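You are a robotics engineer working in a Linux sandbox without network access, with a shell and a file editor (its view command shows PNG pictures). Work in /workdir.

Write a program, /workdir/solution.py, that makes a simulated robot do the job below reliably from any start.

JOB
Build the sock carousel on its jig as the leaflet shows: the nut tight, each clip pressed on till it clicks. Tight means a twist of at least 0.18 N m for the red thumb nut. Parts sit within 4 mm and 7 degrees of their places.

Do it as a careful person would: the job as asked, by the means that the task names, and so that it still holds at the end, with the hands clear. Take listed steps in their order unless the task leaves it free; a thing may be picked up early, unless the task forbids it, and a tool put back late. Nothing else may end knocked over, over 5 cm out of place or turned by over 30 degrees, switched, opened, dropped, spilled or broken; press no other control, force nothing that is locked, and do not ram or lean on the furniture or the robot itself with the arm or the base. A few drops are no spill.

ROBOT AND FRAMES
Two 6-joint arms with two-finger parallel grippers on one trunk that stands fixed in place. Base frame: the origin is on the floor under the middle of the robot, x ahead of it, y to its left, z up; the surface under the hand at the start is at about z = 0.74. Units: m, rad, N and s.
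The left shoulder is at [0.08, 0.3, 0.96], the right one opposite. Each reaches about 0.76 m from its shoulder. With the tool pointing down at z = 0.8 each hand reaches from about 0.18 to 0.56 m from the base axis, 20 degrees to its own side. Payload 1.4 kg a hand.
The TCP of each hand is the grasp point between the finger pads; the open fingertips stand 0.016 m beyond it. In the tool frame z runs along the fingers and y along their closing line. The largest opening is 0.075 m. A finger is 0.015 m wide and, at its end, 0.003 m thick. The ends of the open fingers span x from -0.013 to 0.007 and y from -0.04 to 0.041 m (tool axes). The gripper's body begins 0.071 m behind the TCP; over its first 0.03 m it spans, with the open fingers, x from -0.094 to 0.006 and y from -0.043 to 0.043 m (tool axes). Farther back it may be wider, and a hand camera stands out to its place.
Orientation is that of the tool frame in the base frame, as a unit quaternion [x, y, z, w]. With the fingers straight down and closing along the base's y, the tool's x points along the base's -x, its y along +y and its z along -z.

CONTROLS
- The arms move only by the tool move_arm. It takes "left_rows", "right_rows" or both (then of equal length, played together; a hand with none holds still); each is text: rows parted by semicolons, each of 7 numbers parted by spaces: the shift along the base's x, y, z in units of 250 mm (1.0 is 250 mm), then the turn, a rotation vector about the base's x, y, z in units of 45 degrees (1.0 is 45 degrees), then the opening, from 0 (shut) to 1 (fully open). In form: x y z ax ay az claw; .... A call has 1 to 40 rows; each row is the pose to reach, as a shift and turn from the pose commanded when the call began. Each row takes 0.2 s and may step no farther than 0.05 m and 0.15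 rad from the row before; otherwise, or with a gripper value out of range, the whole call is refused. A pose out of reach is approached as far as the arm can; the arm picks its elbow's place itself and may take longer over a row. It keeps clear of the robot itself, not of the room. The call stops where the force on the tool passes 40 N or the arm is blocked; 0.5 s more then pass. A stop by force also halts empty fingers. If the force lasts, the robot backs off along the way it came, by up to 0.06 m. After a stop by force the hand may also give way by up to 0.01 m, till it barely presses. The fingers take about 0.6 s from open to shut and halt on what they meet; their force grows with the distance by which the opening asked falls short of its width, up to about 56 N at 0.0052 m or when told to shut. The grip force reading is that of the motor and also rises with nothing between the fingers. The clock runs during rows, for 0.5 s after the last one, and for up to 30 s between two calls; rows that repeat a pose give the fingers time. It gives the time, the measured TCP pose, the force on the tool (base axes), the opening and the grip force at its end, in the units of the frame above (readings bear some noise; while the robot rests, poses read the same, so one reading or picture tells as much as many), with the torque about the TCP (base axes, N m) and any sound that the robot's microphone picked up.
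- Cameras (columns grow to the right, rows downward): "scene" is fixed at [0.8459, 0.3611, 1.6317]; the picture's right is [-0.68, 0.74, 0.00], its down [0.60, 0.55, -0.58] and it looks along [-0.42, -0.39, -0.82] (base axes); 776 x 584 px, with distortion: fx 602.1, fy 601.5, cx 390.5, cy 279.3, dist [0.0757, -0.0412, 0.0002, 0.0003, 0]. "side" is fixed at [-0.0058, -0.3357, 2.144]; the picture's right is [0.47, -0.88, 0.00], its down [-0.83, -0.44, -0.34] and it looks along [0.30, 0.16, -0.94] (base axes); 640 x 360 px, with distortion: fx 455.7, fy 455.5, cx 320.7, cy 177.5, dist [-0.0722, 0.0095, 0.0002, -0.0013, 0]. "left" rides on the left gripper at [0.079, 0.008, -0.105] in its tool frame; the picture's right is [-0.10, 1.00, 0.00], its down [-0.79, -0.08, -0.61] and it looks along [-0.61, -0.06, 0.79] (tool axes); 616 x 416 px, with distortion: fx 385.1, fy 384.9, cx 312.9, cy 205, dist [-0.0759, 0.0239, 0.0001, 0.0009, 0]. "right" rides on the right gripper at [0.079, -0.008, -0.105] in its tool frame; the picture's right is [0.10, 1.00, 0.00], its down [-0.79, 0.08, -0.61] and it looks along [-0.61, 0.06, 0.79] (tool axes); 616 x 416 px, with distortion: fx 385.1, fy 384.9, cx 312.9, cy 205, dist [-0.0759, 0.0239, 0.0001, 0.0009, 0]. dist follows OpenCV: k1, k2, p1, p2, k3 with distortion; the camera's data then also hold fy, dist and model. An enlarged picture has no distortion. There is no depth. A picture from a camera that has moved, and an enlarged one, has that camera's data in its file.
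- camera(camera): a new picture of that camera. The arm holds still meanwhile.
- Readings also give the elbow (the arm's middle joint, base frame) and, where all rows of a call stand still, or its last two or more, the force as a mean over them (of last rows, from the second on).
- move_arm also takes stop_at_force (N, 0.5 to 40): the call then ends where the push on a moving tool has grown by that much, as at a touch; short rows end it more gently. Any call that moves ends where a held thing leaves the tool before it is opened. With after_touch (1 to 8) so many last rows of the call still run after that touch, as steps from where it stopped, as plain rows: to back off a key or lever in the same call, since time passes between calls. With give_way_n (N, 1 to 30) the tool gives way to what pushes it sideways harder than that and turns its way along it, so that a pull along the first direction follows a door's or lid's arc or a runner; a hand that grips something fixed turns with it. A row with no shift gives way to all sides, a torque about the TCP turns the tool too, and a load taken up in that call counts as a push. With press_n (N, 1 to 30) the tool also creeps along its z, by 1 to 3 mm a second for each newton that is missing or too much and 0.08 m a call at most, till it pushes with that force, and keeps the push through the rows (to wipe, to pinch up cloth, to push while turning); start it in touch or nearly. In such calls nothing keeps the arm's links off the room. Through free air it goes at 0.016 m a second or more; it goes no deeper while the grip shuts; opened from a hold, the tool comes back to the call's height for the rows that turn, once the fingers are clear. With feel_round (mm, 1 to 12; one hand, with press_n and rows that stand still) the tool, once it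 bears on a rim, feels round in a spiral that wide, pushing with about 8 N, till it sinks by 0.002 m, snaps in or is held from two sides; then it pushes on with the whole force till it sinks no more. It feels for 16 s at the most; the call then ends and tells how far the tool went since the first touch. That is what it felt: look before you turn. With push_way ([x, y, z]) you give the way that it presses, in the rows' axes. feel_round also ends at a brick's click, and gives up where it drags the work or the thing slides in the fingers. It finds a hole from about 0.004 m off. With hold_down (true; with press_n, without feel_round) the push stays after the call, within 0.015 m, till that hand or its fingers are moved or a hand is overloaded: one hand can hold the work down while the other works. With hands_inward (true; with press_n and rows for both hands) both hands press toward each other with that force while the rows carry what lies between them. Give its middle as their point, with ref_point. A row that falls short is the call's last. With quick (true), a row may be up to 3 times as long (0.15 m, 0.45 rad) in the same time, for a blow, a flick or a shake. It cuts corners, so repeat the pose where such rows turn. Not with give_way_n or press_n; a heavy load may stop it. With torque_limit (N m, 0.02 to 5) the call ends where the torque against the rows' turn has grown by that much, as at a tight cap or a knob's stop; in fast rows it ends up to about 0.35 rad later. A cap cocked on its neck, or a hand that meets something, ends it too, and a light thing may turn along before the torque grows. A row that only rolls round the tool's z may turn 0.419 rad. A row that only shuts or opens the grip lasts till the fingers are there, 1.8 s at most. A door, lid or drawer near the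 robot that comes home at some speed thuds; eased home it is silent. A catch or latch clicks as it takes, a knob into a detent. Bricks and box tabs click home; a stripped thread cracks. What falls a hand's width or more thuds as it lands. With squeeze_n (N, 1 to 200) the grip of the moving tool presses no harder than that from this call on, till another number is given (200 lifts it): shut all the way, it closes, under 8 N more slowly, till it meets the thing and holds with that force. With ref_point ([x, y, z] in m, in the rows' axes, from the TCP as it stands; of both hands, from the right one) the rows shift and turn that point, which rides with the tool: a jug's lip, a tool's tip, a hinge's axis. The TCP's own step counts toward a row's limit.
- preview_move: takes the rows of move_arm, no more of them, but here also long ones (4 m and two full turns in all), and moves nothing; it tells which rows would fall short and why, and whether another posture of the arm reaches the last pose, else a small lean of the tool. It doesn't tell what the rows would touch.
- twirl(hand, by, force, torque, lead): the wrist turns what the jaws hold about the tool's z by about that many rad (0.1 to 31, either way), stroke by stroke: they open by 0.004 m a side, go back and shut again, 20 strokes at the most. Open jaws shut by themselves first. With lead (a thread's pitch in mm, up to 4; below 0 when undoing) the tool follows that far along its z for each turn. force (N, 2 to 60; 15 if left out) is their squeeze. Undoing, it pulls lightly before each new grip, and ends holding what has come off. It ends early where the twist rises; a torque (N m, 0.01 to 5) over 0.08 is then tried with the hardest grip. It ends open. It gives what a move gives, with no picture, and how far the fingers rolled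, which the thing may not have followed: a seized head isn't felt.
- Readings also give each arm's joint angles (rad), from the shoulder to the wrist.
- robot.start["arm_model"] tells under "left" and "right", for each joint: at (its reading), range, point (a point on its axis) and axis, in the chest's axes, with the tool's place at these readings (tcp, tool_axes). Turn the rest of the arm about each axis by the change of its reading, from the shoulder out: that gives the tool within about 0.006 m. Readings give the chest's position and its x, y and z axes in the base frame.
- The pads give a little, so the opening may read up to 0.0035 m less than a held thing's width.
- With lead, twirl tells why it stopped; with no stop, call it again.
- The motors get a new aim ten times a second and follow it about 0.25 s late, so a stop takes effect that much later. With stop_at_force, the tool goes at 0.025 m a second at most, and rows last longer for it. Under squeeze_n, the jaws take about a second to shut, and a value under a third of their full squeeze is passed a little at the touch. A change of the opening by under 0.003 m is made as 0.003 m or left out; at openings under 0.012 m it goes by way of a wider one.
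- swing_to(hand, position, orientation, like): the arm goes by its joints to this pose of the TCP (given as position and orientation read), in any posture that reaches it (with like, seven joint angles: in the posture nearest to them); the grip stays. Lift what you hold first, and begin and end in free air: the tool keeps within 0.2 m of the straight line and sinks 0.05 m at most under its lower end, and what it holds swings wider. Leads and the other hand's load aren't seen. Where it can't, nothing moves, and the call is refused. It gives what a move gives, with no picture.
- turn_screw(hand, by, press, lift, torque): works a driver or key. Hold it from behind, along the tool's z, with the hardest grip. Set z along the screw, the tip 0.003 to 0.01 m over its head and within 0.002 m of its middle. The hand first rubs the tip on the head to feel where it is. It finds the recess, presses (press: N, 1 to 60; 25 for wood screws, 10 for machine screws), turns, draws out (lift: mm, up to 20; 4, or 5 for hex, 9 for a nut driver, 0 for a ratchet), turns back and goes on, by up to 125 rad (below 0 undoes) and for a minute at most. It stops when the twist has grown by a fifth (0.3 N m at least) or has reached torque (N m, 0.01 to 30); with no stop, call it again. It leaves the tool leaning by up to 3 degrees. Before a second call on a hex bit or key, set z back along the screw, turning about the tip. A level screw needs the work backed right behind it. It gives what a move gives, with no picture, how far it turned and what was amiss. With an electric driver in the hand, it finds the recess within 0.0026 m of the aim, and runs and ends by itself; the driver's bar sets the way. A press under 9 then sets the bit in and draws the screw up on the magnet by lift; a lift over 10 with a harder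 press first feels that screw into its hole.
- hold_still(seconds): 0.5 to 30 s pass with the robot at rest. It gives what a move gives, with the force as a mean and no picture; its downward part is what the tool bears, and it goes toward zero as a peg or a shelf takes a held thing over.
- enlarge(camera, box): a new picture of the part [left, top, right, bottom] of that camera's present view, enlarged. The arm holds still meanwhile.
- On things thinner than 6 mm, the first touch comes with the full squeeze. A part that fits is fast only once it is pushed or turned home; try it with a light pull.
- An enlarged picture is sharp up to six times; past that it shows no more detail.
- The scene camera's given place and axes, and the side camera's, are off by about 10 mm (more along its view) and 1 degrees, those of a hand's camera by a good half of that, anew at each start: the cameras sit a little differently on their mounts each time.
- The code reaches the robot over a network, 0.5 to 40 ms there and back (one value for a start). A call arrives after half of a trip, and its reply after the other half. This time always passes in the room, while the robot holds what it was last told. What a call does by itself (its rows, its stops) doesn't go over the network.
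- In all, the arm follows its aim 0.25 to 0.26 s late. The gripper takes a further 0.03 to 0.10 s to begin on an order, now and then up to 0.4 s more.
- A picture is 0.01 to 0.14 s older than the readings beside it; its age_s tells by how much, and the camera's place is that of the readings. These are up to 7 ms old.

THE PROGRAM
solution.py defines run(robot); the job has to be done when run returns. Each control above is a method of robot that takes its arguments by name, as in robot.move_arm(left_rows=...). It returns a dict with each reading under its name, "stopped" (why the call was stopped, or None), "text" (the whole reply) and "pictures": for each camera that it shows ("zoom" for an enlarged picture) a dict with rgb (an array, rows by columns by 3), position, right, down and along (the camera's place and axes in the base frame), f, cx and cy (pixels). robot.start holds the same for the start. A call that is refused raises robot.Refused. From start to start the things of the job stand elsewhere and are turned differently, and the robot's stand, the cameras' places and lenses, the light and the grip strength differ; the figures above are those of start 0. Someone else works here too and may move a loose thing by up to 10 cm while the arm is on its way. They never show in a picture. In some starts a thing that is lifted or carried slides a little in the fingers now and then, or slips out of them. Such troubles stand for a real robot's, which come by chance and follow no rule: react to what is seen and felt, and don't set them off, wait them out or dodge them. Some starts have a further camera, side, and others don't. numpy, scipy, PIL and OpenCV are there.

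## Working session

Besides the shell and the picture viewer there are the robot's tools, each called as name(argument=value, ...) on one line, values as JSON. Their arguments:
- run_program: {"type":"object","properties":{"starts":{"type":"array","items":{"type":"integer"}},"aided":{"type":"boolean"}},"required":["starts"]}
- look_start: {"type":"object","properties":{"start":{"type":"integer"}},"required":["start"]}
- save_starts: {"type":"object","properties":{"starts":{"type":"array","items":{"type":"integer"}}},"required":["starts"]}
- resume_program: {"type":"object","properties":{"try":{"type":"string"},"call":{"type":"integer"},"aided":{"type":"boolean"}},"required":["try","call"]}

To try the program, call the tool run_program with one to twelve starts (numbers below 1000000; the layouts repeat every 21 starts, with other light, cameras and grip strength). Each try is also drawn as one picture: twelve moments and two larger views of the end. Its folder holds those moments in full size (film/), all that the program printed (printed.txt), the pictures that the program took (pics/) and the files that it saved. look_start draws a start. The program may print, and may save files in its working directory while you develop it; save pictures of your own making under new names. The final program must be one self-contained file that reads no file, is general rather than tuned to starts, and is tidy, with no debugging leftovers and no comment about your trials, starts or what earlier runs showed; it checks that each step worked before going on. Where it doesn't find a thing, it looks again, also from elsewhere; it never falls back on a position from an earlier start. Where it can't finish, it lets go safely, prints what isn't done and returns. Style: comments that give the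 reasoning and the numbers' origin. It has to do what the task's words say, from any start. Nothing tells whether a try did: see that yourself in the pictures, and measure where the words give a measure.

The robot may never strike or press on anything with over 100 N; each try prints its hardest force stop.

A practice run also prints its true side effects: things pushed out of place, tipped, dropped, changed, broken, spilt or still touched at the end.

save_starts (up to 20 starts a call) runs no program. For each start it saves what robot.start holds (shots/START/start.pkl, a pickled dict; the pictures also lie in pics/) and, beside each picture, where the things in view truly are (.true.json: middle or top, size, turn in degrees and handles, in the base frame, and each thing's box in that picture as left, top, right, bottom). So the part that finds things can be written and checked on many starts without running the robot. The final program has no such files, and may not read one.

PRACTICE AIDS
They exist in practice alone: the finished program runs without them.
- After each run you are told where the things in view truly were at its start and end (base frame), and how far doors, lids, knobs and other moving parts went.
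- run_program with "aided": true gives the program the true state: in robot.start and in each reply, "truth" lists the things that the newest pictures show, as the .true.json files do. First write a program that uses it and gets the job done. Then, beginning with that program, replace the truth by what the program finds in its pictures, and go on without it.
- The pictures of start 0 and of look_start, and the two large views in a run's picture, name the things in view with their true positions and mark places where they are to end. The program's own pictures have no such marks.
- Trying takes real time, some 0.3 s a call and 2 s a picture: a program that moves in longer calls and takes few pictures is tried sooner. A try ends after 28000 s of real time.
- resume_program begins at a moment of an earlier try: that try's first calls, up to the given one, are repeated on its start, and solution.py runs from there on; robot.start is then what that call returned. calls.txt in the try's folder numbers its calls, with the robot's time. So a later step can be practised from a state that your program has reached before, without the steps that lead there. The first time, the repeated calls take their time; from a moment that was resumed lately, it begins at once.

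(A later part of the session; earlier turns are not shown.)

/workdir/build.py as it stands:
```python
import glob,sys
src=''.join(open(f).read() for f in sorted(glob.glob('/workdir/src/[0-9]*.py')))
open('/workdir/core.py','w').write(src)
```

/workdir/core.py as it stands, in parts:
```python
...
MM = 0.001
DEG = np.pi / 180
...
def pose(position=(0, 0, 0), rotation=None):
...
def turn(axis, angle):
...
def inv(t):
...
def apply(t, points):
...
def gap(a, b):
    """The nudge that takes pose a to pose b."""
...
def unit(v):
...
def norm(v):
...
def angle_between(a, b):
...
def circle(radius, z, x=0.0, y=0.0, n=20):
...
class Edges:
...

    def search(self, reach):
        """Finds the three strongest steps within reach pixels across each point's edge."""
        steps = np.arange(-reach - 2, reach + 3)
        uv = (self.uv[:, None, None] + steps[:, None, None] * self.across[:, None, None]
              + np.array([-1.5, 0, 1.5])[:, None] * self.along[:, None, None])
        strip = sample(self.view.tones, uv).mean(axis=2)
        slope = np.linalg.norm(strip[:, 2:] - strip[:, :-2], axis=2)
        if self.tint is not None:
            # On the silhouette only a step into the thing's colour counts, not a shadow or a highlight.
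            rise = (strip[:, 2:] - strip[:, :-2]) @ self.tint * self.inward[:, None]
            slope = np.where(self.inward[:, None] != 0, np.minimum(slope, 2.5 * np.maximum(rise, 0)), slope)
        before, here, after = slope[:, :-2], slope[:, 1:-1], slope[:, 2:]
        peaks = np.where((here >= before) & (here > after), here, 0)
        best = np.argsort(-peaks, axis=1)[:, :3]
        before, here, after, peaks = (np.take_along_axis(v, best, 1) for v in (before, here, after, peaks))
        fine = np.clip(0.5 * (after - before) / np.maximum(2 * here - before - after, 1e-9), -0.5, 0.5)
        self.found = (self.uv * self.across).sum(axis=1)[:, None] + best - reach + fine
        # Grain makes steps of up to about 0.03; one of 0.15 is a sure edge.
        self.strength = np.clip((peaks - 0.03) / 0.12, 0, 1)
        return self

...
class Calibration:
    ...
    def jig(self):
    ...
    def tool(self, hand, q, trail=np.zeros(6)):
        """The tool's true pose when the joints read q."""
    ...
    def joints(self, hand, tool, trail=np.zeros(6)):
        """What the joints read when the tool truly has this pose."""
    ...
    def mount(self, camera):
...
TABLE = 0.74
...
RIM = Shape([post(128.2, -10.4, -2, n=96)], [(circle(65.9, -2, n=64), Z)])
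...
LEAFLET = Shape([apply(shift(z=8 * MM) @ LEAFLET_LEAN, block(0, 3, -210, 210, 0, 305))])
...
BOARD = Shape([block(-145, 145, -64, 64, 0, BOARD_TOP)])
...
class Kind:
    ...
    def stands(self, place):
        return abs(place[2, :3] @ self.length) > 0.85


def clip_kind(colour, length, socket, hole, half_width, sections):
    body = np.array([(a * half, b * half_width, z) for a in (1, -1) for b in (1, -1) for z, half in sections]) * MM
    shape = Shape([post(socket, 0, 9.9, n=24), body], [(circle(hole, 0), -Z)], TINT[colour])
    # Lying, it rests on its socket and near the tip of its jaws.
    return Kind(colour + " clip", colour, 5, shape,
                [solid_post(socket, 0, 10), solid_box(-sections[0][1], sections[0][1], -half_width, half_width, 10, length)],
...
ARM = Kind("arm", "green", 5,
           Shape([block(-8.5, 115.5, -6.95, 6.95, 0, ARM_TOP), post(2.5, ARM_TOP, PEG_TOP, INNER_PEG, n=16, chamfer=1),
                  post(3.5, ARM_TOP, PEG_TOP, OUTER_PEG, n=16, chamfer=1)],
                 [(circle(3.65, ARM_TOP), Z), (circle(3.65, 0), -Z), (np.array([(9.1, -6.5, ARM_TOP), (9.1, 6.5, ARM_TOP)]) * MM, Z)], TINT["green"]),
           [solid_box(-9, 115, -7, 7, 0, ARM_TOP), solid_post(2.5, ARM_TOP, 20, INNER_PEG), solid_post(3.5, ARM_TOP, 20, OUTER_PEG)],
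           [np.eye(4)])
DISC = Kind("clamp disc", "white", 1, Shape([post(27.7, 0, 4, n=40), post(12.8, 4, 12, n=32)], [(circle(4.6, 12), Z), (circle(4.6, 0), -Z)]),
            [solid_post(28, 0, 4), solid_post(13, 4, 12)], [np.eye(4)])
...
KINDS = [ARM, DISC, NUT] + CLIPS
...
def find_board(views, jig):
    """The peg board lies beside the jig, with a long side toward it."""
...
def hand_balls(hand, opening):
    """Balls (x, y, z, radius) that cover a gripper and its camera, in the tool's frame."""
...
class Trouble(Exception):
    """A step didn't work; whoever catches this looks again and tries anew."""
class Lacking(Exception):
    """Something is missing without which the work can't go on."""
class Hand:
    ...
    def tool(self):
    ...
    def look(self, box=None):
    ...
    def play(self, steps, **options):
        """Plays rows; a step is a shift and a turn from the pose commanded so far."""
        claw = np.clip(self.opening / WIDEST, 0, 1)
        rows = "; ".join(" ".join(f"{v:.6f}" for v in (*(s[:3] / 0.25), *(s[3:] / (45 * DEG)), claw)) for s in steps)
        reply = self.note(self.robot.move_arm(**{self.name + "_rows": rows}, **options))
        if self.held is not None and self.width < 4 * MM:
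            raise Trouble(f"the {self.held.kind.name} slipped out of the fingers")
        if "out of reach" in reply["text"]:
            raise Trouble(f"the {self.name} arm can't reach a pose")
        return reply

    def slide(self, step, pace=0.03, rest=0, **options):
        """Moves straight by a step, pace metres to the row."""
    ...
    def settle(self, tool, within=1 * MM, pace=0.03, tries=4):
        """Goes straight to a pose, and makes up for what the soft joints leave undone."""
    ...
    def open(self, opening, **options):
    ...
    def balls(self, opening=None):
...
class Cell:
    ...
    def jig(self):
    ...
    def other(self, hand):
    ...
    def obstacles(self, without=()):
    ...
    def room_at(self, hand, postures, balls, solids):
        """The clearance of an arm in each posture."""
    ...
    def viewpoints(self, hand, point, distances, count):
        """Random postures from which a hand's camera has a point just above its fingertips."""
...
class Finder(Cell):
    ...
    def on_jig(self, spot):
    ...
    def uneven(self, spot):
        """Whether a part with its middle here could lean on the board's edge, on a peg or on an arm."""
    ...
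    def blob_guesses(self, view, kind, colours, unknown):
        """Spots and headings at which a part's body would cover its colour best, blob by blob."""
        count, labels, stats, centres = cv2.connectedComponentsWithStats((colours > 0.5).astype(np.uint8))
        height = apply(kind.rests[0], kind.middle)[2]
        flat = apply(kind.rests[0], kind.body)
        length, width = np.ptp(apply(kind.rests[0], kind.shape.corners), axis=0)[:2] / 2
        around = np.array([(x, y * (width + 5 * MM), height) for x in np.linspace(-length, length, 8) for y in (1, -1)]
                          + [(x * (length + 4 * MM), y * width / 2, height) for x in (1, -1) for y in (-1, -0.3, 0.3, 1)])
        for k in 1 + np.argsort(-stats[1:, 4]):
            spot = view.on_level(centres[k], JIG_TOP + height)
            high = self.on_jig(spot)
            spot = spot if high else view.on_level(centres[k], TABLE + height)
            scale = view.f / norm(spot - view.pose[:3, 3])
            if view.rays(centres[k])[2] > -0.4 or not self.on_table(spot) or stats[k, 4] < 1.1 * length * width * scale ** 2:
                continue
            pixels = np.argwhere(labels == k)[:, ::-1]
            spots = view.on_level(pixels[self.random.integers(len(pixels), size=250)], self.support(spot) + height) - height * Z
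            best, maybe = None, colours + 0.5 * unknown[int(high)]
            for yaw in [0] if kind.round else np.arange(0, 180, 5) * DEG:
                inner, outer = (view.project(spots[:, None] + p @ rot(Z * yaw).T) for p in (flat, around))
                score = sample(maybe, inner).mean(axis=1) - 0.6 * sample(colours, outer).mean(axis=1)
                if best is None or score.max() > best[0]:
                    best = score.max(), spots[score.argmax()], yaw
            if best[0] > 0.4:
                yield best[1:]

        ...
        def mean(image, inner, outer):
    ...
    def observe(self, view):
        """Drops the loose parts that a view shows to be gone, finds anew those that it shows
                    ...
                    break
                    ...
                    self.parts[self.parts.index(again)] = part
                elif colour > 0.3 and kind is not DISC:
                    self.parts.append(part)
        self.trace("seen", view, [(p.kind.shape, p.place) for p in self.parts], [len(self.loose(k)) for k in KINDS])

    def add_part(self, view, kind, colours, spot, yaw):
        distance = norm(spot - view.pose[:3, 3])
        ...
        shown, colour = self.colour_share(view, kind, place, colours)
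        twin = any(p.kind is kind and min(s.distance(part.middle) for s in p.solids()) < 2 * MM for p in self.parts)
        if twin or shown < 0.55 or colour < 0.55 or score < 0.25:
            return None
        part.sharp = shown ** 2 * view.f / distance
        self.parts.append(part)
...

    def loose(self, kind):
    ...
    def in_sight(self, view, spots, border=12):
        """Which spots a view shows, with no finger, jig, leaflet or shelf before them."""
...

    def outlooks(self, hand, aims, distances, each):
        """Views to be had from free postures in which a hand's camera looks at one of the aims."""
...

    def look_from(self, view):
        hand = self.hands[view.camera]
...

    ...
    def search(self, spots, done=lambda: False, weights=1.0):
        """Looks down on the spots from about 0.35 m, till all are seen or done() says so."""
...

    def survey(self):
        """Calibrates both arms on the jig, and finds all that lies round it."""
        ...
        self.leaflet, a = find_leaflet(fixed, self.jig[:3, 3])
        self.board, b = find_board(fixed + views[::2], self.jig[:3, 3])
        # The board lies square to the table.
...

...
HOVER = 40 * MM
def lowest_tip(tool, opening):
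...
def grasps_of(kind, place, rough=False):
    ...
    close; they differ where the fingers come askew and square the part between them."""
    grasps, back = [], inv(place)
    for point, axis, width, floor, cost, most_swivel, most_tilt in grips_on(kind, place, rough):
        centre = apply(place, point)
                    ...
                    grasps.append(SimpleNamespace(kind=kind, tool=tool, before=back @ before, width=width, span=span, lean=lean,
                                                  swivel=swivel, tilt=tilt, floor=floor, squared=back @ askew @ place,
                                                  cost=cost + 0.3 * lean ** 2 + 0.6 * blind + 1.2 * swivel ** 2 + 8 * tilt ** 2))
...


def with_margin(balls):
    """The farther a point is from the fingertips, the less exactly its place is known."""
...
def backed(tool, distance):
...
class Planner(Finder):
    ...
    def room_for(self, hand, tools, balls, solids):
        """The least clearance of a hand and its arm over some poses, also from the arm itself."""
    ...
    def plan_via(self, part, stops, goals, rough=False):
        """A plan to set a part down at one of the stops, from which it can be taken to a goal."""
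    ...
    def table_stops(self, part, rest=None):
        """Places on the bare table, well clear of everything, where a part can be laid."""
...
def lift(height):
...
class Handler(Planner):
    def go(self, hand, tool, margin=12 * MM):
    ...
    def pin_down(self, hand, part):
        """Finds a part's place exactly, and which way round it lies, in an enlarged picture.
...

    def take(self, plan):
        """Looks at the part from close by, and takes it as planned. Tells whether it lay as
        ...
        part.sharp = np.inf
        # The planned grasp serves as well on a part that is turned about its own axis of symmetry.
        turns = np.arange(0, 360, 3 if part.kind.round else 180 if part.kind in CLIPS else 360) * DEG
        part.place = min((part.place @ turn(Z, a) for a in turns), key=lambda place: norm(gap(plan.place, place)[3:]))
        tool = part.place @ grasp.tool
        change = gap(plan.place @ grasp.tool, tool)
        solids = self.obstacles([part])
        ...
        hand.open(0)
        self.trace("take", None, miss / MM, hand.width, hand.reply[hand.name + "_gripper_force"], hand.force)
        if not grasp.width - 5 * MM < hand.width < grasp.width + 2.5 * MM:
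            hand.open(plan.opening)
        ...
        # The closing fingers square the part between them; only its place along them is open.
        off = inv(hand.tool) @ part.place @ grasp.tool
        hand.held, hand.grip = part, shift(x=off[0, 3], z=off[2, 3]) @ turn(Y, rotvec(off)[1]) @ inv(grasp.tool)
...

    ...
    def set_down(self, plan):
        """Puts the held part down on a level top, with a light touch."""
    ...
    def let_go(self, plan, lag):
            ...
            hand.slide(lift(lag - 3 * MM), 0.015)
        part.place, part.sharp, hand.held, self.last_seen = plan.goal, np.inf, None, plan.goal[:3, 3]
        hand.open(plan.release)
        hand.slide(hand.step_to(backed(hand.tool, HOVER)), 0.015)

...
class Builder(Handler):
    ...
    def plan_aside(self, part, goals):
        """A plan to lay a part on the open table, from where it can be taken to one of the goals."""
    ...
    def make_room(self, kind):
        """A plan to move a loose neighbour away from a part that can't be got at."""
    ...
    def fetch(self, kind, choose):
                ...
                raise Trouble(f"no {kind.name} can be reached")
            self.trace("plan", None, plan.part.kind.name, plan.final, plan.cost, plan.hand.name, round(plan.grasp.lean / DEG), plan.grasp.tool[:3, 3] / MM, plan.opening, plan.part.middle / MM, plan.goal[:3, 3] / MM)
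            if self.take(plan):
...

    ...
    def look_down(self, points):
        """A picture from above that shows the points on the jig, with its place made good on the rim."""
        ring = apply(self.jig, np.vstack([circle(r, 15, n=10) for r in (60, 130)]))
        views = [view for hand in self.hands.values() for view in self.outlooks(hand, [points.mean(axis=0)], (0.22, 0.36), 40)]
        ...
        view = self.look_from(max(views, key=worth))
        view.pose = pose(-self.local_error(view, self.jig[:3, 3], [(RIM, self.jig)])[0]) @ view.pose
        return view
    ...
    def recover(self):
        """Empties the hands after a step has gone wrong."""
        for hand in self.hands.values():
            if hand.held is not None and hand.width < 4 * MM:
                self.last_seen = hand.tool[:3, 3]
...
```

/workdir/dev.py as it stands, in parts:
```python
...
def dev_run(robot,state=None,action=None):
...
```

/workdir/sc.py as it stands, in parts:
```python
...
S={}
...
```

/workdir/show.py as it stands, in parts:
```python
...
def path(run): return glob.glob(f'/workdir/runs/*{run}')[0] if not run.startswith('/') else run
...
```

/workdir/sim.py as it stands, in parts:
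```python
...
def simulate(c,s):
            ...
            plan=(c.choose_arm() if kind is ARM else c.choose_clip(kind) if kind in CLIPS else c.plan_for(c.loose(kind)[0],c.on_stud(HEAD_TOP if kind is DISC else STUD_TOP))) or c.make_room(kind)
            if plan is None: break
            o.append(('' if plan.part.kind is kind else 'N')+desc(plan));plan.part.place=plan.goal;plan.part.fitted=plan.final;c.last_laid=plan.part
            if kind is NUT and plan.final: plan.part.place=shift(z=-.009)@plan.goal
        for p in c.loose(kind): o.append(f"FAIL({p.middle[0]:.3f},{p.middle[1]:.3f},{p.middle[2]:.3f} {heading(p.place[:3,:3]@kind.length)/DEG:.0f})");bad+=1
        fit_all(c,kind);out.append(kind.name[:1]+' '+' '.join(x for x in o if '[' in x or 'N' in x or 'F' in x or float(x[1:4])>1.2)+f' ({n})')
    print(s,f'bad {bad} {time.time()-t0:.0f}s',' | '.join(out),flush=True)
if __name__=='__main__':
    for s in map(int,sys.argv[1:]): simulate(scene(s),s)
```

View /workdir/v/a.png

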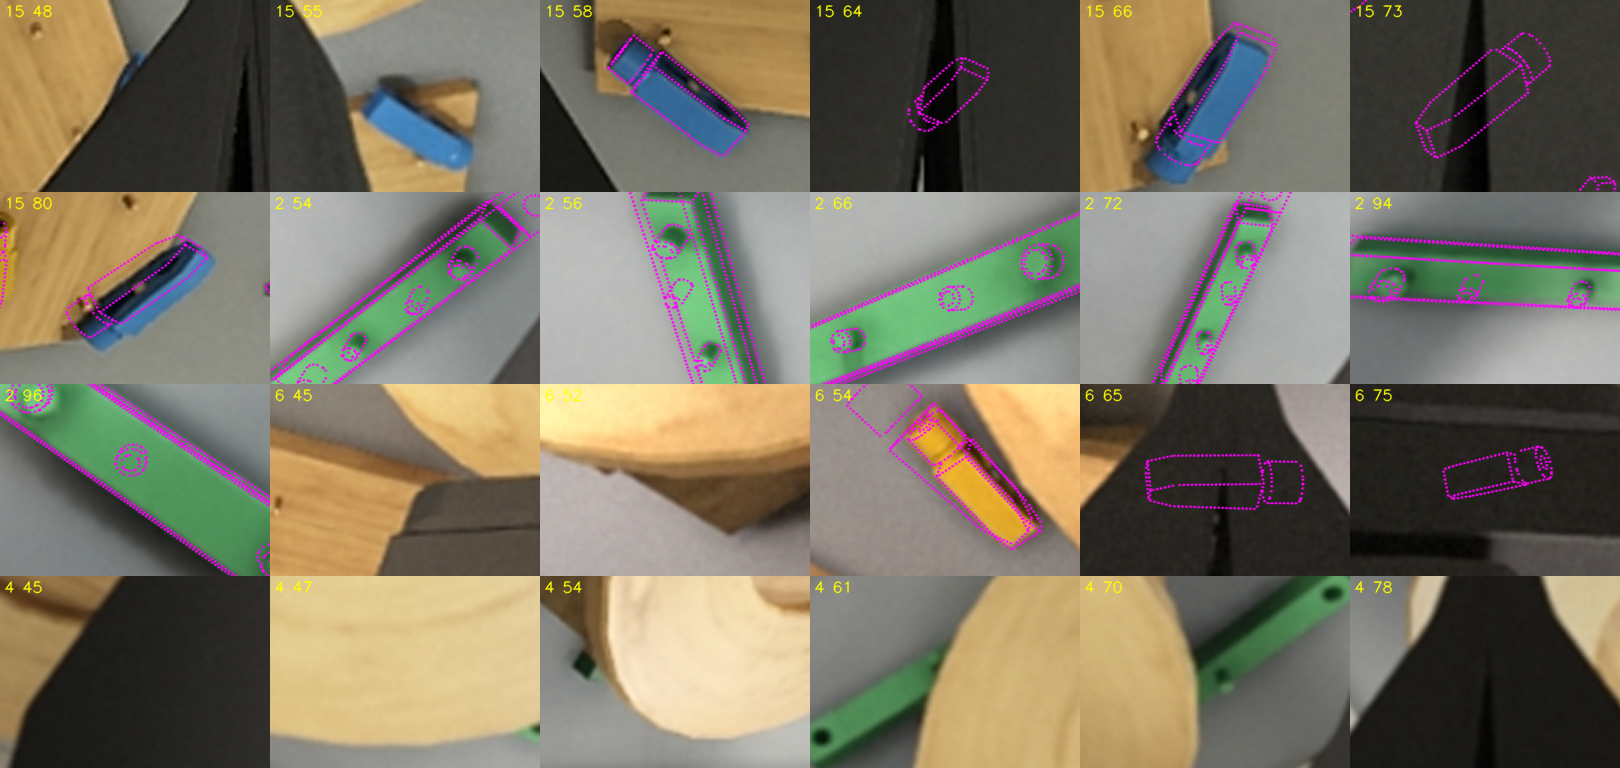

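```bash
cd /workdir; python - <<'E'
def edit(p,*pairs):
    s=open(p).read()
    for a,b in pairs:
        if isinstance(a,tuple):
            i=s.index(a[0]);j=s.index(a[1],i) if a[1] else len(s);s=s[:i]+b+s[j:]
        else:
            assert s.count(a)==1,(p,a,s.count(a));s=s.replace(a,b)
    open(p,'w').write(s)
open('ed.py','w').write('''def edit(p,*pairs):
    p='/workdir/src/'+p+'.py';s=open(p).read()
    for a,b in pairs:
        if isinstance(a,tuple):
            i=s.index(a[0]);j=s.index(a[1],i) if a[1] else len(s);s=s[:i]+b+s[j:]
        else:
            assert s.count(a)==1,(p,a,s.count(a));s=s.replace(a,b)
    open(p,'w').write(s)
''')
from ed import edit
edit('45_things',('''        return abs(place[2, :3] @ self.length) > 0.85
''','''        return abs(place[2, :3] @ self.length) > 0.85

    def levelled(self, place):
        """The place turned about the part's middle into the nearest way of resting."""
        ups = [Z] + [rest[2, :3] * [side, side, 1] for rest in self.rests for side in (1, -1)]
        up = max(ups, key=lambda up: up @ place[2, :3])
        return place @ pose(self.middle) @ turn(unit(np.cross(up, place[2, :3])), angle_between(up, place[2, :3])) @ pose(-self.middle)
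'''))
edit('80_plan',('''    grasps, back = [], inv(place)
''','''    place = kind.levelled(place)
    grasps, back = [], inv(place)
'''),("swivel=swivel, tilt=tilt, floor=floor, squared","swivel=swivel, tilt=tilt, squared"))
edit('75_parts',
("            high = self.on_jig(spot)\n","            high = norm((spot - self.jig[:3, 3])[:2]) < 0.126\n"),
('''                elif colour > 0.3 and kind is not DISC:
''','''                elif colour > 0.3 and kind is not DISC and not self.overlaps(part):
'''),
(('        twin = any(','        part.sharp = shown'),'''        if self.overlaps(part) or shown < (0.3 if kind is ARM else 0.55) or colour < 0.55 or score < 0.25:
            return None
'''),
('''    def add_part(self''','''    def overlaps(self, part):
        """Whether a part would fill the same room as a known one of its kind."""
        body = apply(part.place, part.kind.body)
        return any((solid.distance(body) < 1 * MM).mean() > 0.2 for other in self.parts if other.kind is part.kind for solid in other.solids())

    def add_part(self'''),
(('    def search(self','    def survey('),'''    def tour(self, spots, weights=1.0):
        """Yields pictures that look down on the spots from about 0.35 m, till all are seen."""
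        views = [view for hand in self.hands.values()
                 for view in self.outlooks(hand, spots[self.random.integers(len(spots), size=50)], (0.3, 0.45), 3)]
        for view in views:
            rays = spots - view.pose[:3, 3]
            distance = np.linalg.norm(rays, axis=1)
            view.shown = self.in_sight(view, spots, 25) & (distance < 0.56) & (-rays[:, 2] > 0.62 * distance)
        todo = np.ones(len(spots), bool)
        while views := [view for view in views if (view.shown & todo).sum() >= 5]:
            view = max(views, key=lambda v: ((v.shown & todo) * weights).sum() / (2 + np.abs(v.q - self.hands[v.camera].q).max()))
            yield self.look_from(view)
            todo &= ~view.shown

    def close_up(self, points, landmarks=None):
        """A picture from above, and from near by, that shows as many of the points as can be."""
        middle = points.mean(axis=0)
        views = [view for hand in self.hands.values() for view in self.outlooks(hand, [middle], (0.2, 0.42), 60)]
        if not views:
            raise Trouble("a place can't be looked at")

        def worth(view):
            ray = middle - view.pose[:3, 3]
            return (8 * self.in_sight(view, points).mean() + (landmarks is not None and self.in_sight(view, landmarks).mean())
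                    - 3 * unit(ray)[2] - 2 * norm(ray) - 0.2 * np.abs(view.q - self.hands[view.camera].q).max())

        return self.look_from(max(views, key=worth))

'''),
(('        self.board, b = find_board',None),'''        self.place_board(fixed + views[::2])
        views = list(self.tour(self.spots((-0.23, 0.32), (-0.48, 0.57))))
        self.place_board(fixed + [view for view in views if self.in_sight(view, apply(self.board, BOARD.corners)).mean() > 0.4])
        self.trace("fixed", fixed[0], [(LEAFLET, self.leaflet), (BOARD, self.board), (RIM, self.jig)], a, self.jig[:3, 3] / MM, (inv(self.table) @ self.board)[:2, 3] / MM)
        while views:
            self.observe(views.pop(0))

    def place_board(self, views):
        """The board lies square to the table, and so tells how that is turned."""
        self.board, _ = find_board(views, self.jig[:3, 3])
        self.table = pose((*self.jig[:2, 3], TABLE), self.board[:3, :3])

    def find(self, kind):
        """Looks for a missing part: first round the place where one was lost, then everywhere."""
        if self.loose(kind):
            return
        spots = self.spots((-0.23, 0.43), (-0.68, 0.69))
        for _ in range(2):
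            for view in self.tour(spots, 0.02 + np.exp(-((spots - self.last_seen)[:, :2] ** 2).sum(axis=1) / 0.15 ** 2)):
                self.observe(view)
                if self.loose(kind):
                    return
        raise Lacking(f"a {kind.name} isn't to be found")
'''))
edit('85_handle',
(('    def take(self','        # The planned grasp serves'),'''    def inspect(self, hand, part):
        """Looks for a part from where a hand is. Tells whether it is there; if not, it is struck off."""
        view = hand.look()
        self.observe(view)
        if part in self.parts and self.pin_down(hand, part):
            part.sharp = np.inf
        elif part in self.parts:
            self.parts.remove(part)
        return part in self.parts

    def visit(self, part):
        """Finds a part anew, from the best place to see it."""
        view, part.sharp = self.close_up(apply(part.place, part.kind.body)), 0.0
        return self.inspect(view, part)

    def take(self, plan):
        """Looks at the part from close by, and takes it as planned. Tells whether it lay as
        expected; if not, the list of parts has been brought up to date."""
        hand, part, grasp = plan.hand, plan.part, plan.grasp
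        self.last_seen = part.middle
        hover = backed(plan.place @ grasp.before, HOVER)
        # Where the rim or the shelf will hide the part from the taking hand, it is looked at beforehand.
        ahead = self.outlook(hand, self.calibration.joints(hand.name, hover), plan.opening)
        hidden = self.in_sight(ahead, apply(part.place, part.kind.body)).mean() < (0.25 if part.kind is ARM else 0.45)
        if hidden and not self.visit(part):
            return False
        hand.opening = plan.opening
        self.go(hand, hover)
        if not hidden and not self.inspect(hand.look(), part):
            return False
'''),
('''    def inspect(self, hand, part):
        """Looks for a part from where a hand is. Tells whether it is there; if not, it is struck off."""
        view = hand.look()
        self.observe(view)
        if part in self.parts and self.pin_down(hand, part):''','''    def inspect(self, view, part):
        """Looks for a part in a hand's newest picture. Tells whether it is there; if not, it is struck off."""
        self.observe(view)
        if part in self.parts and self.pin_down(self.hands[view.camera], part):'''),
(('        tool = part.place @ grasp.tool\n','        self.trace("take"'),'''        tool = part.place @ grasp.before
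        change, solids = gap(plan.place @ grasp.before, tool), self.obstacles([part])
        floor = apply(part.place, part.kind.shape.corners)[:, 2].min()
        tool[2, 3] += max(floor + 1.5 * MM - lowest_tip(tool, plan.opening), 0)
        if (norm(change[:3]) > 15 * MM or norm(change[3:]) > 10 * DEG
                or self.room_for(hand, [backed(tool, d * HOVER) for d in (0, 0.3)], with_margin(hand.balls()), solids[1:]) < -1 * MM):
            return False
        hand.settle(backed(tool, 14 * MM), 3 * MM, tries=1)
        miss = hand.settle(tool, 1.5 * MM, 8 * MM, tries=2)
        if abs(grasp.tilt) > 10 * DEG:
            # The upper finger gets past the part only if the lower one stays on the floor as it closes.
            hand.slide(lift(-(plan.opening - grasp.width) / 2 * abs(tool[2, 1]) - 2.5 * MM))
        hand.open(0)
'''),
("grasp.width - 5 * MM < hand.width < grasp.width + 2.5 * MM","max(grasp.width - 5 * MM, 1 * MM) < hand.width < grasp.span + 2.5 * MM"),
("off = inv(hand.tool) @ part.place @ grasp.tool","off = inv(hand.tool) @ part.place @ grasp.before"),
("        part.place, part.sharp, hand.held, self.last_seen = plan.goal, np.inf, None, plan.goal[:3, 3]\n","        part.place, part.sharp, hand.held = plan.goal, np.inf, None\n        self.last_laid, self.last_seen = part, part.middle\n"),
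)
edit('75_parts',(('    def outlooks(','    def look_from'),'''    def outlook(self, hand, q, opening=0.0):
        """The view, without a picture, that a hand's camera would have in a posture."""
        view = copy.copy(hand.any_view)
        view.q, view.opening, view.pose = q, opening, self.calibration.tool(hand.name, q) @ self.calibration.mount(hand.name)
        return view

    def outlooks(self, hand, aims, distances, each):
        """Views to be had from free postures in which a hand's camera looks at one of the aims."""
        postures = np.vstack([self.viewpoints(hand, aim, distances, 12 * each)[:each] for aim in aims])
        if len(postures):
            postures = postures[self.room_at(hand, postures, hand_balls(hand.name, 0), self.obstacles()) > 0.035]
        return [self.outlook(hand, q) for q in postures]

'''))
edit('60_hand',("self.width < 4 * MM","self.width < 1 * MM"))
edit('90_build',("hand.width < 4 * MM","hand.width < 1 * MM"),
(('        ring = apply(self.jig','        view.pose = pose(-self.local'),'''        view = self.close_up(points, apply(self.jig, np.vstack([circle(r, 15, n=10) for r in (60, 130)])))
'''),
(('            if plan is None:\n                # What is known','            self.trace("plan"'),'''            if plan is None:
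                # What is known of them may be wrong.
                for part in self.loose(kind):
                    if part in self.parts:
                        self.visit(part)
                raise Trouble(f"no {kind.name} can be reached")
'''),
("round(plan.grasp.lean / DEG), plan.grasp.tool","np.array([plan.grasp.lean, plan.grasp.swivel, plan.grasp.tilt]) / DEG, plan.grasp.tool"))
E
python build.py; python sim.py 13 17; cat > solution.py <<'E'
import sys,os
os.environ['OMP_NUM_THREADS']='1'
sys.path.insert(0,'/workdir')
from dev import *
def act(c):
    for kind in KINDS: c.find(kind)
    if len(c.loose(ARM))<5: c.trace('few arms',None)
    for part in list(c.parts):
        if part not in c.parts: continue
        def awkward():
            k=part.kind;x,y,_=apply(inv(c.board),part.middle)
            edge=c.uneven(part.middle) and not(abs(x)<.135 and abs(y)<.054) and abs(x)<.165 and abs(y)<.084
            return edge or not c.plan_via(part,c.table_stops(part),c.table_stops(part)[::7])
        if not awkward(): continue
        for k in range(4):
            try:
                c.recover()
                if part not in c.parts: break
                plan=c.plan_aside(part,c.table_stops(part)[::7])
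                if plan is None:
                    c.trace('noplan',None,part.kind.name,part.middle/MM)
                    if k: break
                    c.visit(part);continue
                g=plan.grasp;c.trace('plan',None,part.kind.name,plan.cost,plan.hand.name,np.array([g.lean,g.swivel,g.tilt])/DEG,g.width/MM,plan.opening/MM,part.middle/MM,plan.goal[:3,3]/MM)
                if c.take(plan):
                    c.set_down(plan);c.inspect(plan.hand.look(),part);c.trace('laid',None,gap(plan.goal,part.place)/([MM]*3+[DEG]*3));break
            except Trouble as t: c.trace('TROUBLE',None,str(t))
def run(robot):
    dev_run(robot,action=act)
E
```

```text
13 bad 0 38s a l1.3 l2.1 (5) | c  (1) | t  (1) | y  (12) | b r0.4[0,-8]> (12)
17 bad 0 31s a  (5) | c  (1) | t l1.6> r1.6 (2) | y  (13) | b  (10)
```

run_program(starts=[1,3,4,6,13,14,15,18])

```text
start 1: the program ran to its end; ended at 259 s after 166 calls; force stops 0; side effects: none; picture: runs/026_start1/film.png
truly, at the start (base frame, m): carousel arm middle [0.299, 0.226, 0.75], turned -39.0 degrees; carousel arm middle [0.486, 0.536, 0.75], turned 127.0 degrees; carousel arm middle [0.037, 0.61, 0.75], turned 163.0 degrees; carousel arm middle [0.275, 0.702, 0.75], turned -2.0 degrees; carousel arm middle [0.241, 0.398, 0.75], turned 52.0 degrees; clamp disc middle [0.325, 0.492, 0.746], turned 9.0 degrees; red thumb nut middle [0.174, 0.63, 0.748], turned -80.0 degrees; yellow sock clip middle [0.32, 0.157, 0.746], turned 45.0 degrees; yellow sock clip middle [0.444, 0.119, 0.746], turned 129.0 degrees; yellow sock clip middle [0.648, 0.155, 0.758], turned 91.0 degrees; yellow sock clip middle [0.673, 0.003, 0.746], turned 64.0 degrees; yellow sock clip middle [0.649, -0.022,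 0.746], turned 89.0 degrees; blue sock clip middle [0.754, 0.178, 0.748], turned -78.0 degrees; blue sock clip middle [0.577, -0.083, 0.748], turned -170.0 degrees; blue sock clip middle [0.549, 0.139, 0.76], turned -60.0 degrees; blue sock clip middle [0.631, 0.372, 0.748], turned -133.0 degrees
truly, at the end (base frame, m): carousel arm middle [0.378, 0.126, 0.75], turned 59.0 degrees; carousel arm middle [0.486, 0.536, 0.75], turned 127.0 degrees; carousel arm middle [0.037, 0.61, 0.75], turned 163.0 degrees; carousel arm middle [0.275, 0.702, 0.75], turned -2.0 degrees; carousel arm middle [0.241, 0.398, 0.75], turned 52.0 degrees; clamp disc middle [0.325, 0.492, 0.746], turned 9.0 degrees; red thumb nut middle [0.174, 0.63, 0.748], turned -80.0 degrees; yellow sock clip middle [0.32, 0.157, 0.746], turned 45.0 degrees; yellow sock clip middle [0.444, 0.119, 0.746], turned 129.0 degrees; yellow sock clip middle [0.648, 0.155, 0.758], turned 91.0 degrees; yellow sock clip middle [0.718, 0.006, 0.746], turned -141.0 degrees; yellow sock clip middle [0.305, 0.21, 0.746], turned 60.0 degrees; blue sock clip middle [0.426, 0.513, 0.748], turned 1.0 degrees; blue sock clip middle [0.577, -0.083, 0.748], turned -170.0 degrees; blue sock clip middle [0.549, 0.139, 0.76], turned -60.0 degrees; blue sock clip middle [0.349, 0.557, 0.748], turned 151.0 degrees
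[0, 0, 0, 0, 0] 166 calls, wall 508 cpu 44 []

start 3: the program ran to its end; ended at 239 s after 135 calls; force stops 0; side effects: hk carousel arm is still touched; picture: runs/026_start3/film.png
truly, at the start (base frame, m): carousel arm middle [0.353, 0.239, 0.75], turned 179.0 degrees; carousel arm middle [0.322, 0.042, 0.75], turned -89.0 degrees; carousel arm middle [0.63, 0.099, 0.75], turned 32.0 degrees; carousel arm middle [0.431, 0.444, 0.75], turned 88.0 degrees; carousel arm middle [0.531, 0.481, 0.75], turned 40.0 degrees; clamp disc middle [0.48, 0.24, 0.746], turned -125.0 degrees; red thumb nut middle [0.677, 0.27, 0.748], turned -111.0 degrees; yellow sock clip middle [0.498, -0.13, 0.746], turned 21.0 degrees; yellow sock clip middle [0.331, -0.056, 0.746], turned 109.0 degrees; yellow sock clip middle [0.375, -0.332, 0.747], turned -1.0 degrees; yellow sock clip middle [0.426, -0.104, 0.746], turned 148.0 degrees; yellow sock clip middle [0.604, -0.195, 0.746], turned -87.0 degrees; blue sock clip middle [0.272, -0.07, 0.748], turned -94.0 degrees; blue sock clip middle [0.393, -0.237, 0.76], turned 52.0 degrees; blue sock clip middle [0.314, -0.217, 0.76], turned 144.0 degrees; blue sock clip middle [0.62, -0.07, 0.748], turned 178.0 degrees
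truly, at the end (base frame, m): carousel arm middle [0.353, 0.239, 0.75], turned 179.0 degrees; carousel arm middle [0.32, 0.047, 0.784], turned -91.0 degrees; carousel arm middle [0.63, 0.099, 0.75], turned 32.0 degrees; carousel arm middle [0.431, 0.444, 0.75], turned 88.0 degrees; carousel arm middle [0.531, 0.481, 0.75], turned 40.0 degrees; clamp disc middle [0.48, 0.24, 0.746], turned -125.0 degrees; red thumb nut middle [0.677, 0.27, 0.748], turned -111.0 degrees; yellow sock clip middle [0.498, -0.13, 0.746], turned 21.0 degrees; yellow sock clip middle [0.331, -0.056, 0.746], turned 109.0 degrees; yellow sock clip middle [0.375, -0.332, 0.747], turned -1.0 degrees; yellow sock clip middle [0.426, -0.104, 0.746], turned 148.0 degrees; yellow sock clip middle [0.458, -0.398, 0.746], turned -178.0 degrees; blue sock clip middle [0.272, -0.07, 0.748], turned -94.0 degrees; blue sock clip middle [0.393, -0.237, 0.76], turned 52.0 degrees; blue sock clip middle [0.314, -0.217, 0.76], turned 144.0 degrees; blue sock clip middle [0.34, -0.517, 0.748], turned 61.0 degrees
[0, 0, 0, 0, 0] 135 calls, wall 412 cpu 47 ['135 no free way for the left arm', '135 no free way for the left arm', '135 no free way for the left arm', '135 no free way for the left arm', '135 no free way for the left arm', '135 no free way for the left arm', '135 no free way for the left arm', '135 no free way for the left arm']

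start 4: the program ran to its end; ended at 240 s after 149 calls; force stops 0; side effects: none; picture: runs/026_start4/film.png
truly, at the start (base frame, m): carousel arm middle [0.449, 0.454, 0.75], turned -5.0 degrees; carousel arm middle [0.54, 0.573, 0.75], turned 8.0 degrees; carousel arm middle [0.301, 0.498, 0.75], turned 85.0 degrees; carousel arm middle [0.607, 0.346, 0.75], turned -97.0 degrees; carousel arm middle [0.333, 0.647, 0.75], turned 160.0 degrees; clamp disc middle [0.389, 0.518, 0.746], turned -77.0 degrees; red thumb nut middle [0.406, 0.779, 0.748], turned 77.0 degrees; yellow sock clip middle [0.583, -0.122, 0.746], turned 49.0 degrees; yellow sock clip middle [0.614, 0.047, 0.746], turned -18.0 degrees; yellow sock clip middle [0.413, -0.121, 0.746], turned 155.0 degrees; yellow sock clip middle [0.347, 0.168, 0.746], turned -179.0 degrees; yellow sock clip middle [0.506, -0.08, 0.746], turned -108.0 degrees; blue sock clip middle [0.471, 0.06, 0.76], turned -51.0 degrees; blue sock clip middle [0.291, 0.287, 0.748], turned 149.0 degrees; blue sock clip middle [0.542, 0.022, 0.76], turned -6.0 degrees; blue sock clip middle [0.255, 0.052, 0.748], turned -144.0 degrees
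truly, at the end (base frame, m): carousel arm middle [0.449, 0.454, 0.75], turned -5.0 degrees; carousel arm middle [0.54, 0.573, 0.75], turned 8.0 degrees; carousel arm middle [0.301, 0.498, 0.75], turned 85.0 degrees; carousel arm middle [0.533, 0.481, 0.75], turned -63.0 degrees; carousel arm middle [0.333, 0.647, 0.75], turned 160.0 degrees; clamp disc middle [0.389, 0.518, 0.746], turned -77.0 degrees; red thumb nut middle [0.406, 0.779, 0.748], turned 77.0 degrees; yellow sock clip middle [0.583, -0.122, 0.746], turned 49.0 degrees; yellow sock clip middle [0.614, 0.047, 0.746], turned -18.0 degrees; yellow sock clip middle [0.413, -0.121, 0.746], turned 155.0 degrees; yellow sock clip middle [0.347, 0.168, 0.746], turned -179.0 degrees; yellow sock clip middle [0.506, -0.08, 0.746], turned -108.0 degrees; blue sock clip middle [0.471, 0.06, 0.76], turned -51.0 degrees; blue sock clip middle [0.458, 0.519, 0.748], turned 120.0 degrees; blue sock clip middle [0.379, 0.123, 0.748], turned 0.0 degrees; blue sock clip middle [0.255, 0.052, 0.748], turned -144.0 degrees
[0, 0, 0, 0, 0] 149 calls, wall 457 cpu 43 []

start 6: the program ran to its end; ended at 257 s after 146 calls; force stops 0; side effects: none; picture: runs/026_start6/film.png
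truly, at the start (base frame, m): carousel arm middle [0.564, 0.272, 0.75], turned 154.0 degrees; carousel arm middle [0.552, 0.403, 0.75], turned -118.0 degrees; carousel arm middle [0.325, 0.319, 0.75], turned -6.0 degrees; carousel arm middle [0.305, 0.094, 0.75], turned -115.0 degrees; carousel arm middle [0.397, 0.437, 0.75], turned 69.0 degrees; clamp disc middle [0.398, 0.218, 0.746], turned 21.0 degrees; red thumb nut middle [0.48, 0.464, 0.748], turned -80.0 degrees; yellow sock clip middle [0.363, -0.277, 0.758], turned 142.0 degrees; yellow sock clip middle [0.461, -0.244, 0.758], turned -89.0 degrees; yellow sock clip middle [0.372, -0.339, 0.758], turned -68.0 degrees; yellow sock clip middle [0.543, -0.347, 0.758], turned 71.0 degrees; yellow sock clip middle [0.414, -0.163, 0.746], turned -18.0 degrees; blue sock clip middle [0.313, -0.371, 0.754], turned -91.0 degrees; blue sock clip middle [0.609, -0.057, 0.748], turned 164.0 degrees; blue sock clip middle [0.432, -0.386, 0.748], turned 62.0 degrees; blue sock clip middle [0.532, -0.403, 0.748], turned 48.0 degrees
truly, at the end (base frame, m): carousel arm middle [0.564, 0.272, 0.75], turned 154.0 degrees; carousel arm middle [0.552, 0.403, 0.75], turned -118.0 degrees; carousel arm middle [0.325, 0.319, 0.75], turned -6.0 degrees; carousel arm middle [0.305, 0.094, 0.75], turned -115.0 degrees; carousel arm middle [0.397, 0.437, 0.75], turned 69.0 degrees; clamp disc middle [0.398, 0.218, 0.746], turned 21.0 degrees; red thumb nut middle [0.48, 0.464, 0.748], turned -80.0 degrees; yellow sock clip middle [0.363, -0.277, 0.758], turned 142.0 degrees; yellow sock clip middle [0.297, -0.041, 0.746], turned -31.0 degrees; yellow sock clip middle [0.372, -0.339, 0.758], turned -68.0 degrees; yellow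 sock clip middle [0.543, -0.347, 0.758], turned 71.0 degrees; yellow sock clip middle [0.414, -0.163, 0.746], turned -18.0 degrees; blue sock clip middle [0.313, -0.371, 0.754], turned -91.0 degrees; blue sock clip middle [0.336, -0.565, 0.748], turned 59.0 degrees; blue sock clip middle [0.432, -0.386, 0.748], turned 62.0 degrees; blue sock clip middle [0.532, -0.403, 0.748], turned 48.0 degrees
[0, 0, 0, 0, 0] 146 calls, wall 447 cpu 47 []

start 13: the program ran to its end; ended at 278 s after 172 calls; force stops 0; side effects: none; picture: runs/026_start13/film.png
truly, at the start (base frame, m): carousel arm middle [0.492, 0.067, 0.75], turned -137.0 degrees; carousel arm middle [0.447, 0.204, 0.75], turned 99.0 degrees; carousel arm middle [0.29, 0.238, 0.75], turned 22.0 degrees; carousel arm middle [0.196, 0.091, 0.75], turned 57.0 degrees; carousel arm middle [0.321, 0.324, 0.75], turned -2.0 degrees; clamp disc middle [0.29, 0.088, 0.746], turned 97.0 degrees; red thumb nut middle [0.361, 0.066, 0.748], turned 135.0 degrees; yellow sock clip middle [0.318, -0.403, 0.758], turned -132.0 degrees; yellow sock clip middle [0.497, -0.333, 0.754], turned 5.0 degrees; yellow sock clip middle [0.404, -0.445, 0.758], turned -145.0 degrees; yellow sock clip middle [0.235, -0.394, 0.758], turned 62.0 degrees; yellow sock clip middle [0.198, -0.52, 0.746], turned 108.0 degrees; blue sock clip middle [0.26, -0.469, 0.755], turned -91.0 degrees; blue sock clip middle [0.31, -0.329, 0.76], turned 3.0 degrees; blue sock clip middle [0.448, -0.305, 0.748], turned 104.0 degrees; blue sock clip middle [0.384, -0.381, 0.76], turned -82.0 degrees
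truly, at the end (base frame, m): carousel arm middle [0.492, 0.067, 0.75], turned -137.0 degrees; carousel arm middle [0.447, 0.204, 0.75], turned 99.0 degrees; carousel arm middle [0.29, 0.238, 0.75], turned 22.0 degrees; carousel arm middle [0.196, 0.091, 0.75], turned 57.0 degrees; carousel arm middle [0.321, 0.324, 0.75], turned -2.0 degrees; clamp disc middle [0.29, 0.088, 0.746], turned 97.0 degrees; red thumb nut middle [0.361, 0.066, 0.748], turned 135.0 degrees; yellow sock clip middle [0.318, -0.403, 0.758], turned -132.0 degrees; yellow sock clip middle [0.497, -0.333, 0.754], turned 5.0 degrees; yellow sock clip middle [0.46, -0.241, 0.746], turned 89.0 degrees; yellow sock clip middle [0.235, -0.394, 0.758], turned 62.0 degrees; yellow sock clip middle [0.198, -0.52, 0.746], turned 108.0 degrees; blue sock clip middle [0.26, -0.469, 0.755], turned -91.0 degrees; blue sock clip middle [0.338, -0.278, 0.748], turned -1.0 degrees; blue sock clip middle [0.498, -0.198, 0.748], turned 0.0 degrees; blue sock clip middle [0.384, -0.381, 0.76], turned -82.0 degrees
[0, 0, 0, 0, 0] 172 calls, wall 494 cpu 49 []

start 14: the program ran to its end; ended at 259 s after 169 calls; force stops 0; side effects: none; picture: runs/026_start14/film.png
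truly, at the start (base frame, m): carousel arm middle [0.497, 0.216, 0.75], turned 113.0 degrees; carousel arm middle [0.66, 0.312, 0.75], turned -78.0 degrees; carousel arm middle [0.499, 0.478, 0.75], turned -19.0 degrees; carousel arm middle [0.475, 0.361, 0.75], turned -176.0 degrees; carousel arm middle [0.312, 0.098, 0.75], turned -134.0 degrees; clamp disc middle [0.627, 0.054, 0.746], turned -9.0 degrees; red thumb nut middle [0.408, 0.182, 0.748], turned -55.0 degrees; yellow sock clip middle [0.312, -0.204, 0.746], turned -152.0 degrees; yellow sock clip middle [0.628, -0.129, 0.746], turned 109.0 degrees; yellow sock clip middle [0.411, -0.341, 0.758], turned -13.0 degrees; yellow sock clip middle [0.628, -0.314, 0.746], turned 67.0 degrees; yellow sock clip middle [0.309, -0.28, 0.758], turned -24.0 degrees; blue sock clip middle [0.392, -0.402, 0.748], turned -63.0 degrees; blue sock clip middle [0.399, -0.191, 0.748], turned 131.0 degrees; blue sock clip middle [0.485, -0.296, 0.76], turned 169.0 degrees; blue sock clip middle [0.387, -0.271, 0.76], turned 176.0 degrees
truly, at the end (base frame, m): carousel arm middle [0.497, 0.216, 0.75], turned 113.0 degrees; carousel arm middle [0.343, 0.396, 0.75], turned 90.0 degrees; carousel arm middle [0.499, 0.478, 0.75], turned -19.0 degrees; carousel arm middle [0.475, 0.361, 0.75], turned -176.0 degrees; carousel arm middle [0.312, 0.098, 0.75], turned -134.0 degrees; clamp disc middle [0.627, 0.054, 0.746], turned -9.0 degrees; red thumb nut middle [0.408, 0.182, 0.748], turned -55.0 degrees; yellow sock clip middle [0.312, -0.204, 0.746], turned -152.0 degrees; yellow sock clip middle [0.465, -0.566, 0.746], turned 62.0 degrees; yellow sock clip middle [0.411, -0.341, 0.758], turned -13.0 degrees; yellow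 sock clip middle [0.628, -0.314, 0.746], turned 67.0 degrees; yellow sock clip middle [0.339, -0.562, 0.746], turned -1.0 degrees; blue sock clip middle [0.392, -0.402, 0.748], turned -63.0 degrees; blue sock clip middle [0.399, -0.191, 0.748], turned 131.0 degrees; blue sock clip middle [0.416, -0.521, 0.748], turned 59.0 degrees; blue sock clip middle [0.387, -0.271, 0.76], turned 176.0 degrees
[0, 0, 0, 0, 0] 169 calls, wall 458 cpu 36 []

start 15: the program ran to its end; ended at 215 s after 134 calls; force stops 0; side effects: none; picture: runs/026_start15/film.png
truly, at the start (base frame, m): carousel arm middle [0.483, 0.271, 0.75], turned 14.0 degrees; carousel arm middle [0.288, 0.016, 0.75], turned -108.0 degrees; carousel arm middle [0.363, 0.418, 0.75], turned -179.0 degrees; carousel arm middle [0.672, 0.345, 0.75], turned -25.0 degrees; carousel arm middle [0.48, 0.462, 0.75], turned -116.0 degrees; clamp disc middle [0.697, 0.435, 0.746], turned -166.0 degrees; red thumb nut middle [0.385, 0.32, 0.748], turned 114.0 degrees; yellow sock clip middle [0.523, -0.206, 0.758], turned 14.0 degrees; yellow sock clip middle [0.441, -0.283, 0.746], turned 35.0 degrees; yellow sock clip middle [0.55, -0.32, 0.746], turned 147.0 degrees; yellow sock clip middle [0.451, -0.077, 0.746], turned 25.0 degrees; yellow sock clip middle [0.562, -0.037, 0.746], turned -41.0 degrees; blue sock clip middle [0.435, -0.21, 0.76], turned -129.0 degrees; blue sock clip middle [0.613, -0.275, 0.748], turned -126.0 degrees; blue sock clip middle [0.649, 0.022, 0.748], turned 93.0 degrees; blue sock clip middle [0.371, -0.028, 0.748], turned -88.0 degrees
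truly, at the end (base frame, m): carousel arm middle [0.483, 0.271, 0.75], turned 14.0 degrees; carousel arm middle [0.288, 0.016, 0.75], turned -108.0 degrees; carousel arm middle [0.363, 0.418, 0.75], turned -179.0 degrees; carousel arm middle [0.672, 0.345, 0.75], turned -25.0 degrees; carousel arm middle [0.48, 0.462, 0.75], turned -116.0 degrees; clamp disc middle [0.697, 0.435, 0.746], turned -166.0 degrees; red thumb nut middle [0.385, 0.32, 0.748], turned 114.0 degrees; yellow sock clip middle [0.523, -0.206, 0.758], turned 14.0 degrees; yellow sock clip middle [0.441, -0.283, 0.746], turned 35.0 degrees; yellow sock clip middle [0.55, -0.32, 0.746], turned 147.0 degrees; yellow sock clip middle [0.451, -0.077, 0.746], turned 25.0 degrees; yellow sock clip middle [0.462, -0.48, 0.746], turned 0.0 degrees; blue sock clip middle [0.435, -0.21, 0.76], turned -129.0 degrees; blue sock clip middle [0.613, -0.275, 0.748], turned -126.0 degrees; blue sock clip middle [0.304, -0.478, 0.748], turned 30.0 degrees; blue sock clip middle [0.371, -0.028, 0.748], turned -88.0 degrees
[0, 0, 0, 0, 0] 134 calls, wall 416 cpu 35 []

start 18: the program ran to its end; ended at 293 s after 167 calls; force stops 0; side effects: none; picture: runs/026_start18/film.png
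truly, at the start (base frame, m): carousel arm middle [0.514, 0.142, 0.75], turned 42.0 degrees; carousel arm middle [0.538, -0.144, 0.75], turned -93.0 degrees; carousel arm middle [0.293, 0.174, 0.75], turned -115.0 degrees; carousel arm middle [0.227, 0.423, 0.75], turned -3.0 degrees; carousel arm middle [0.472, 0.26, 0.75], turned -169.0 degrees; clamp disc middle [0.232, 0.059, 0.746], turned 35.0 degrees; red thumb nut middle [0.187, 0.261, 0.748], turned -128.0 degrees; yellow sock clip middle [0.492, -0.275, 0.746], turned 35.0 degrees; yellow sock clip middle [0.199, -0.31, 0.746], turned 33.0 degrees; yellow sock clip middle [0.234, -0.292, 0.746], turned 133.0 degrees; yellow sock clip middle [0.175, -0.397, 0.746], turned 97.0 degrees; yellow sock clip middle [0.272, -0.421, 0.758], turned 50.0 degrees; blue sock clip middle [0.347, -0.368, 0.76], turned -139.0 degrees; blue sock clip middle [0.18, -0.132, 0.748], turned 160.0 degrees; blue sock clip middle [0.358, -0.269, 0.748], turned -62.0 degrees; blue sock clip middle [0.441, -0.45, 0.76], turned -173.0 degrees
truly, at the end (base frame, m): carousel arm middle [0.514, 0.142, 0.75], turned 42.0 degrees; carousel arm middle [0.538, -0.144, 0.75], turned -93.0 degrees; carousel arm middle [0.293, 0.174, 0.75], turned -115.0 degrees; carousel arm middle [0.227, 0.423, 0.75], turned -3.0 degrees; carousel arm middle [0.472, 0.26, 0.75], turned -169.0 degrees; clamp disc middle [0.232, 0.059, 0.746], turned 35.0 degrees; red thumb nut middle [0.187, 0.261, 0.748], turned -128.0 degrees; yellow sock clip middle [0.492, -0.275, 0.746], turned 35.0 degrees; yellow sock clip middle [0.301, -0.279, 0.746], turned -61.0 degrees; yellow sock clip middle [0.234, -0.292, 0.746], turned 133.0 degrees; yellow sock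 clip middle [0.175, -0.397, 0.746], turned 97.0 degrees; yellow sock clip middle [0.272, -0.421, 0.758], turned 50.0 degrees; blue sock clip middle [0.347, -0.368, 0.76], turned -139.0 degrees; blue sock clip middle [0.18, -0.132, 0.748], turned 160.0 degrees; blue sock clip middle [0.358, -0.269, 0.748], turned -62.0 degrees; blue sock clip middle [0.54, -0.358, 0.748], turned -89.0 degrees
[0, 0, 0, 0, 0] 167 calls, wall 564 cpu 72 ["143 the right arm can't reach a pose", "150 the right arm can't reach a pose"]
```

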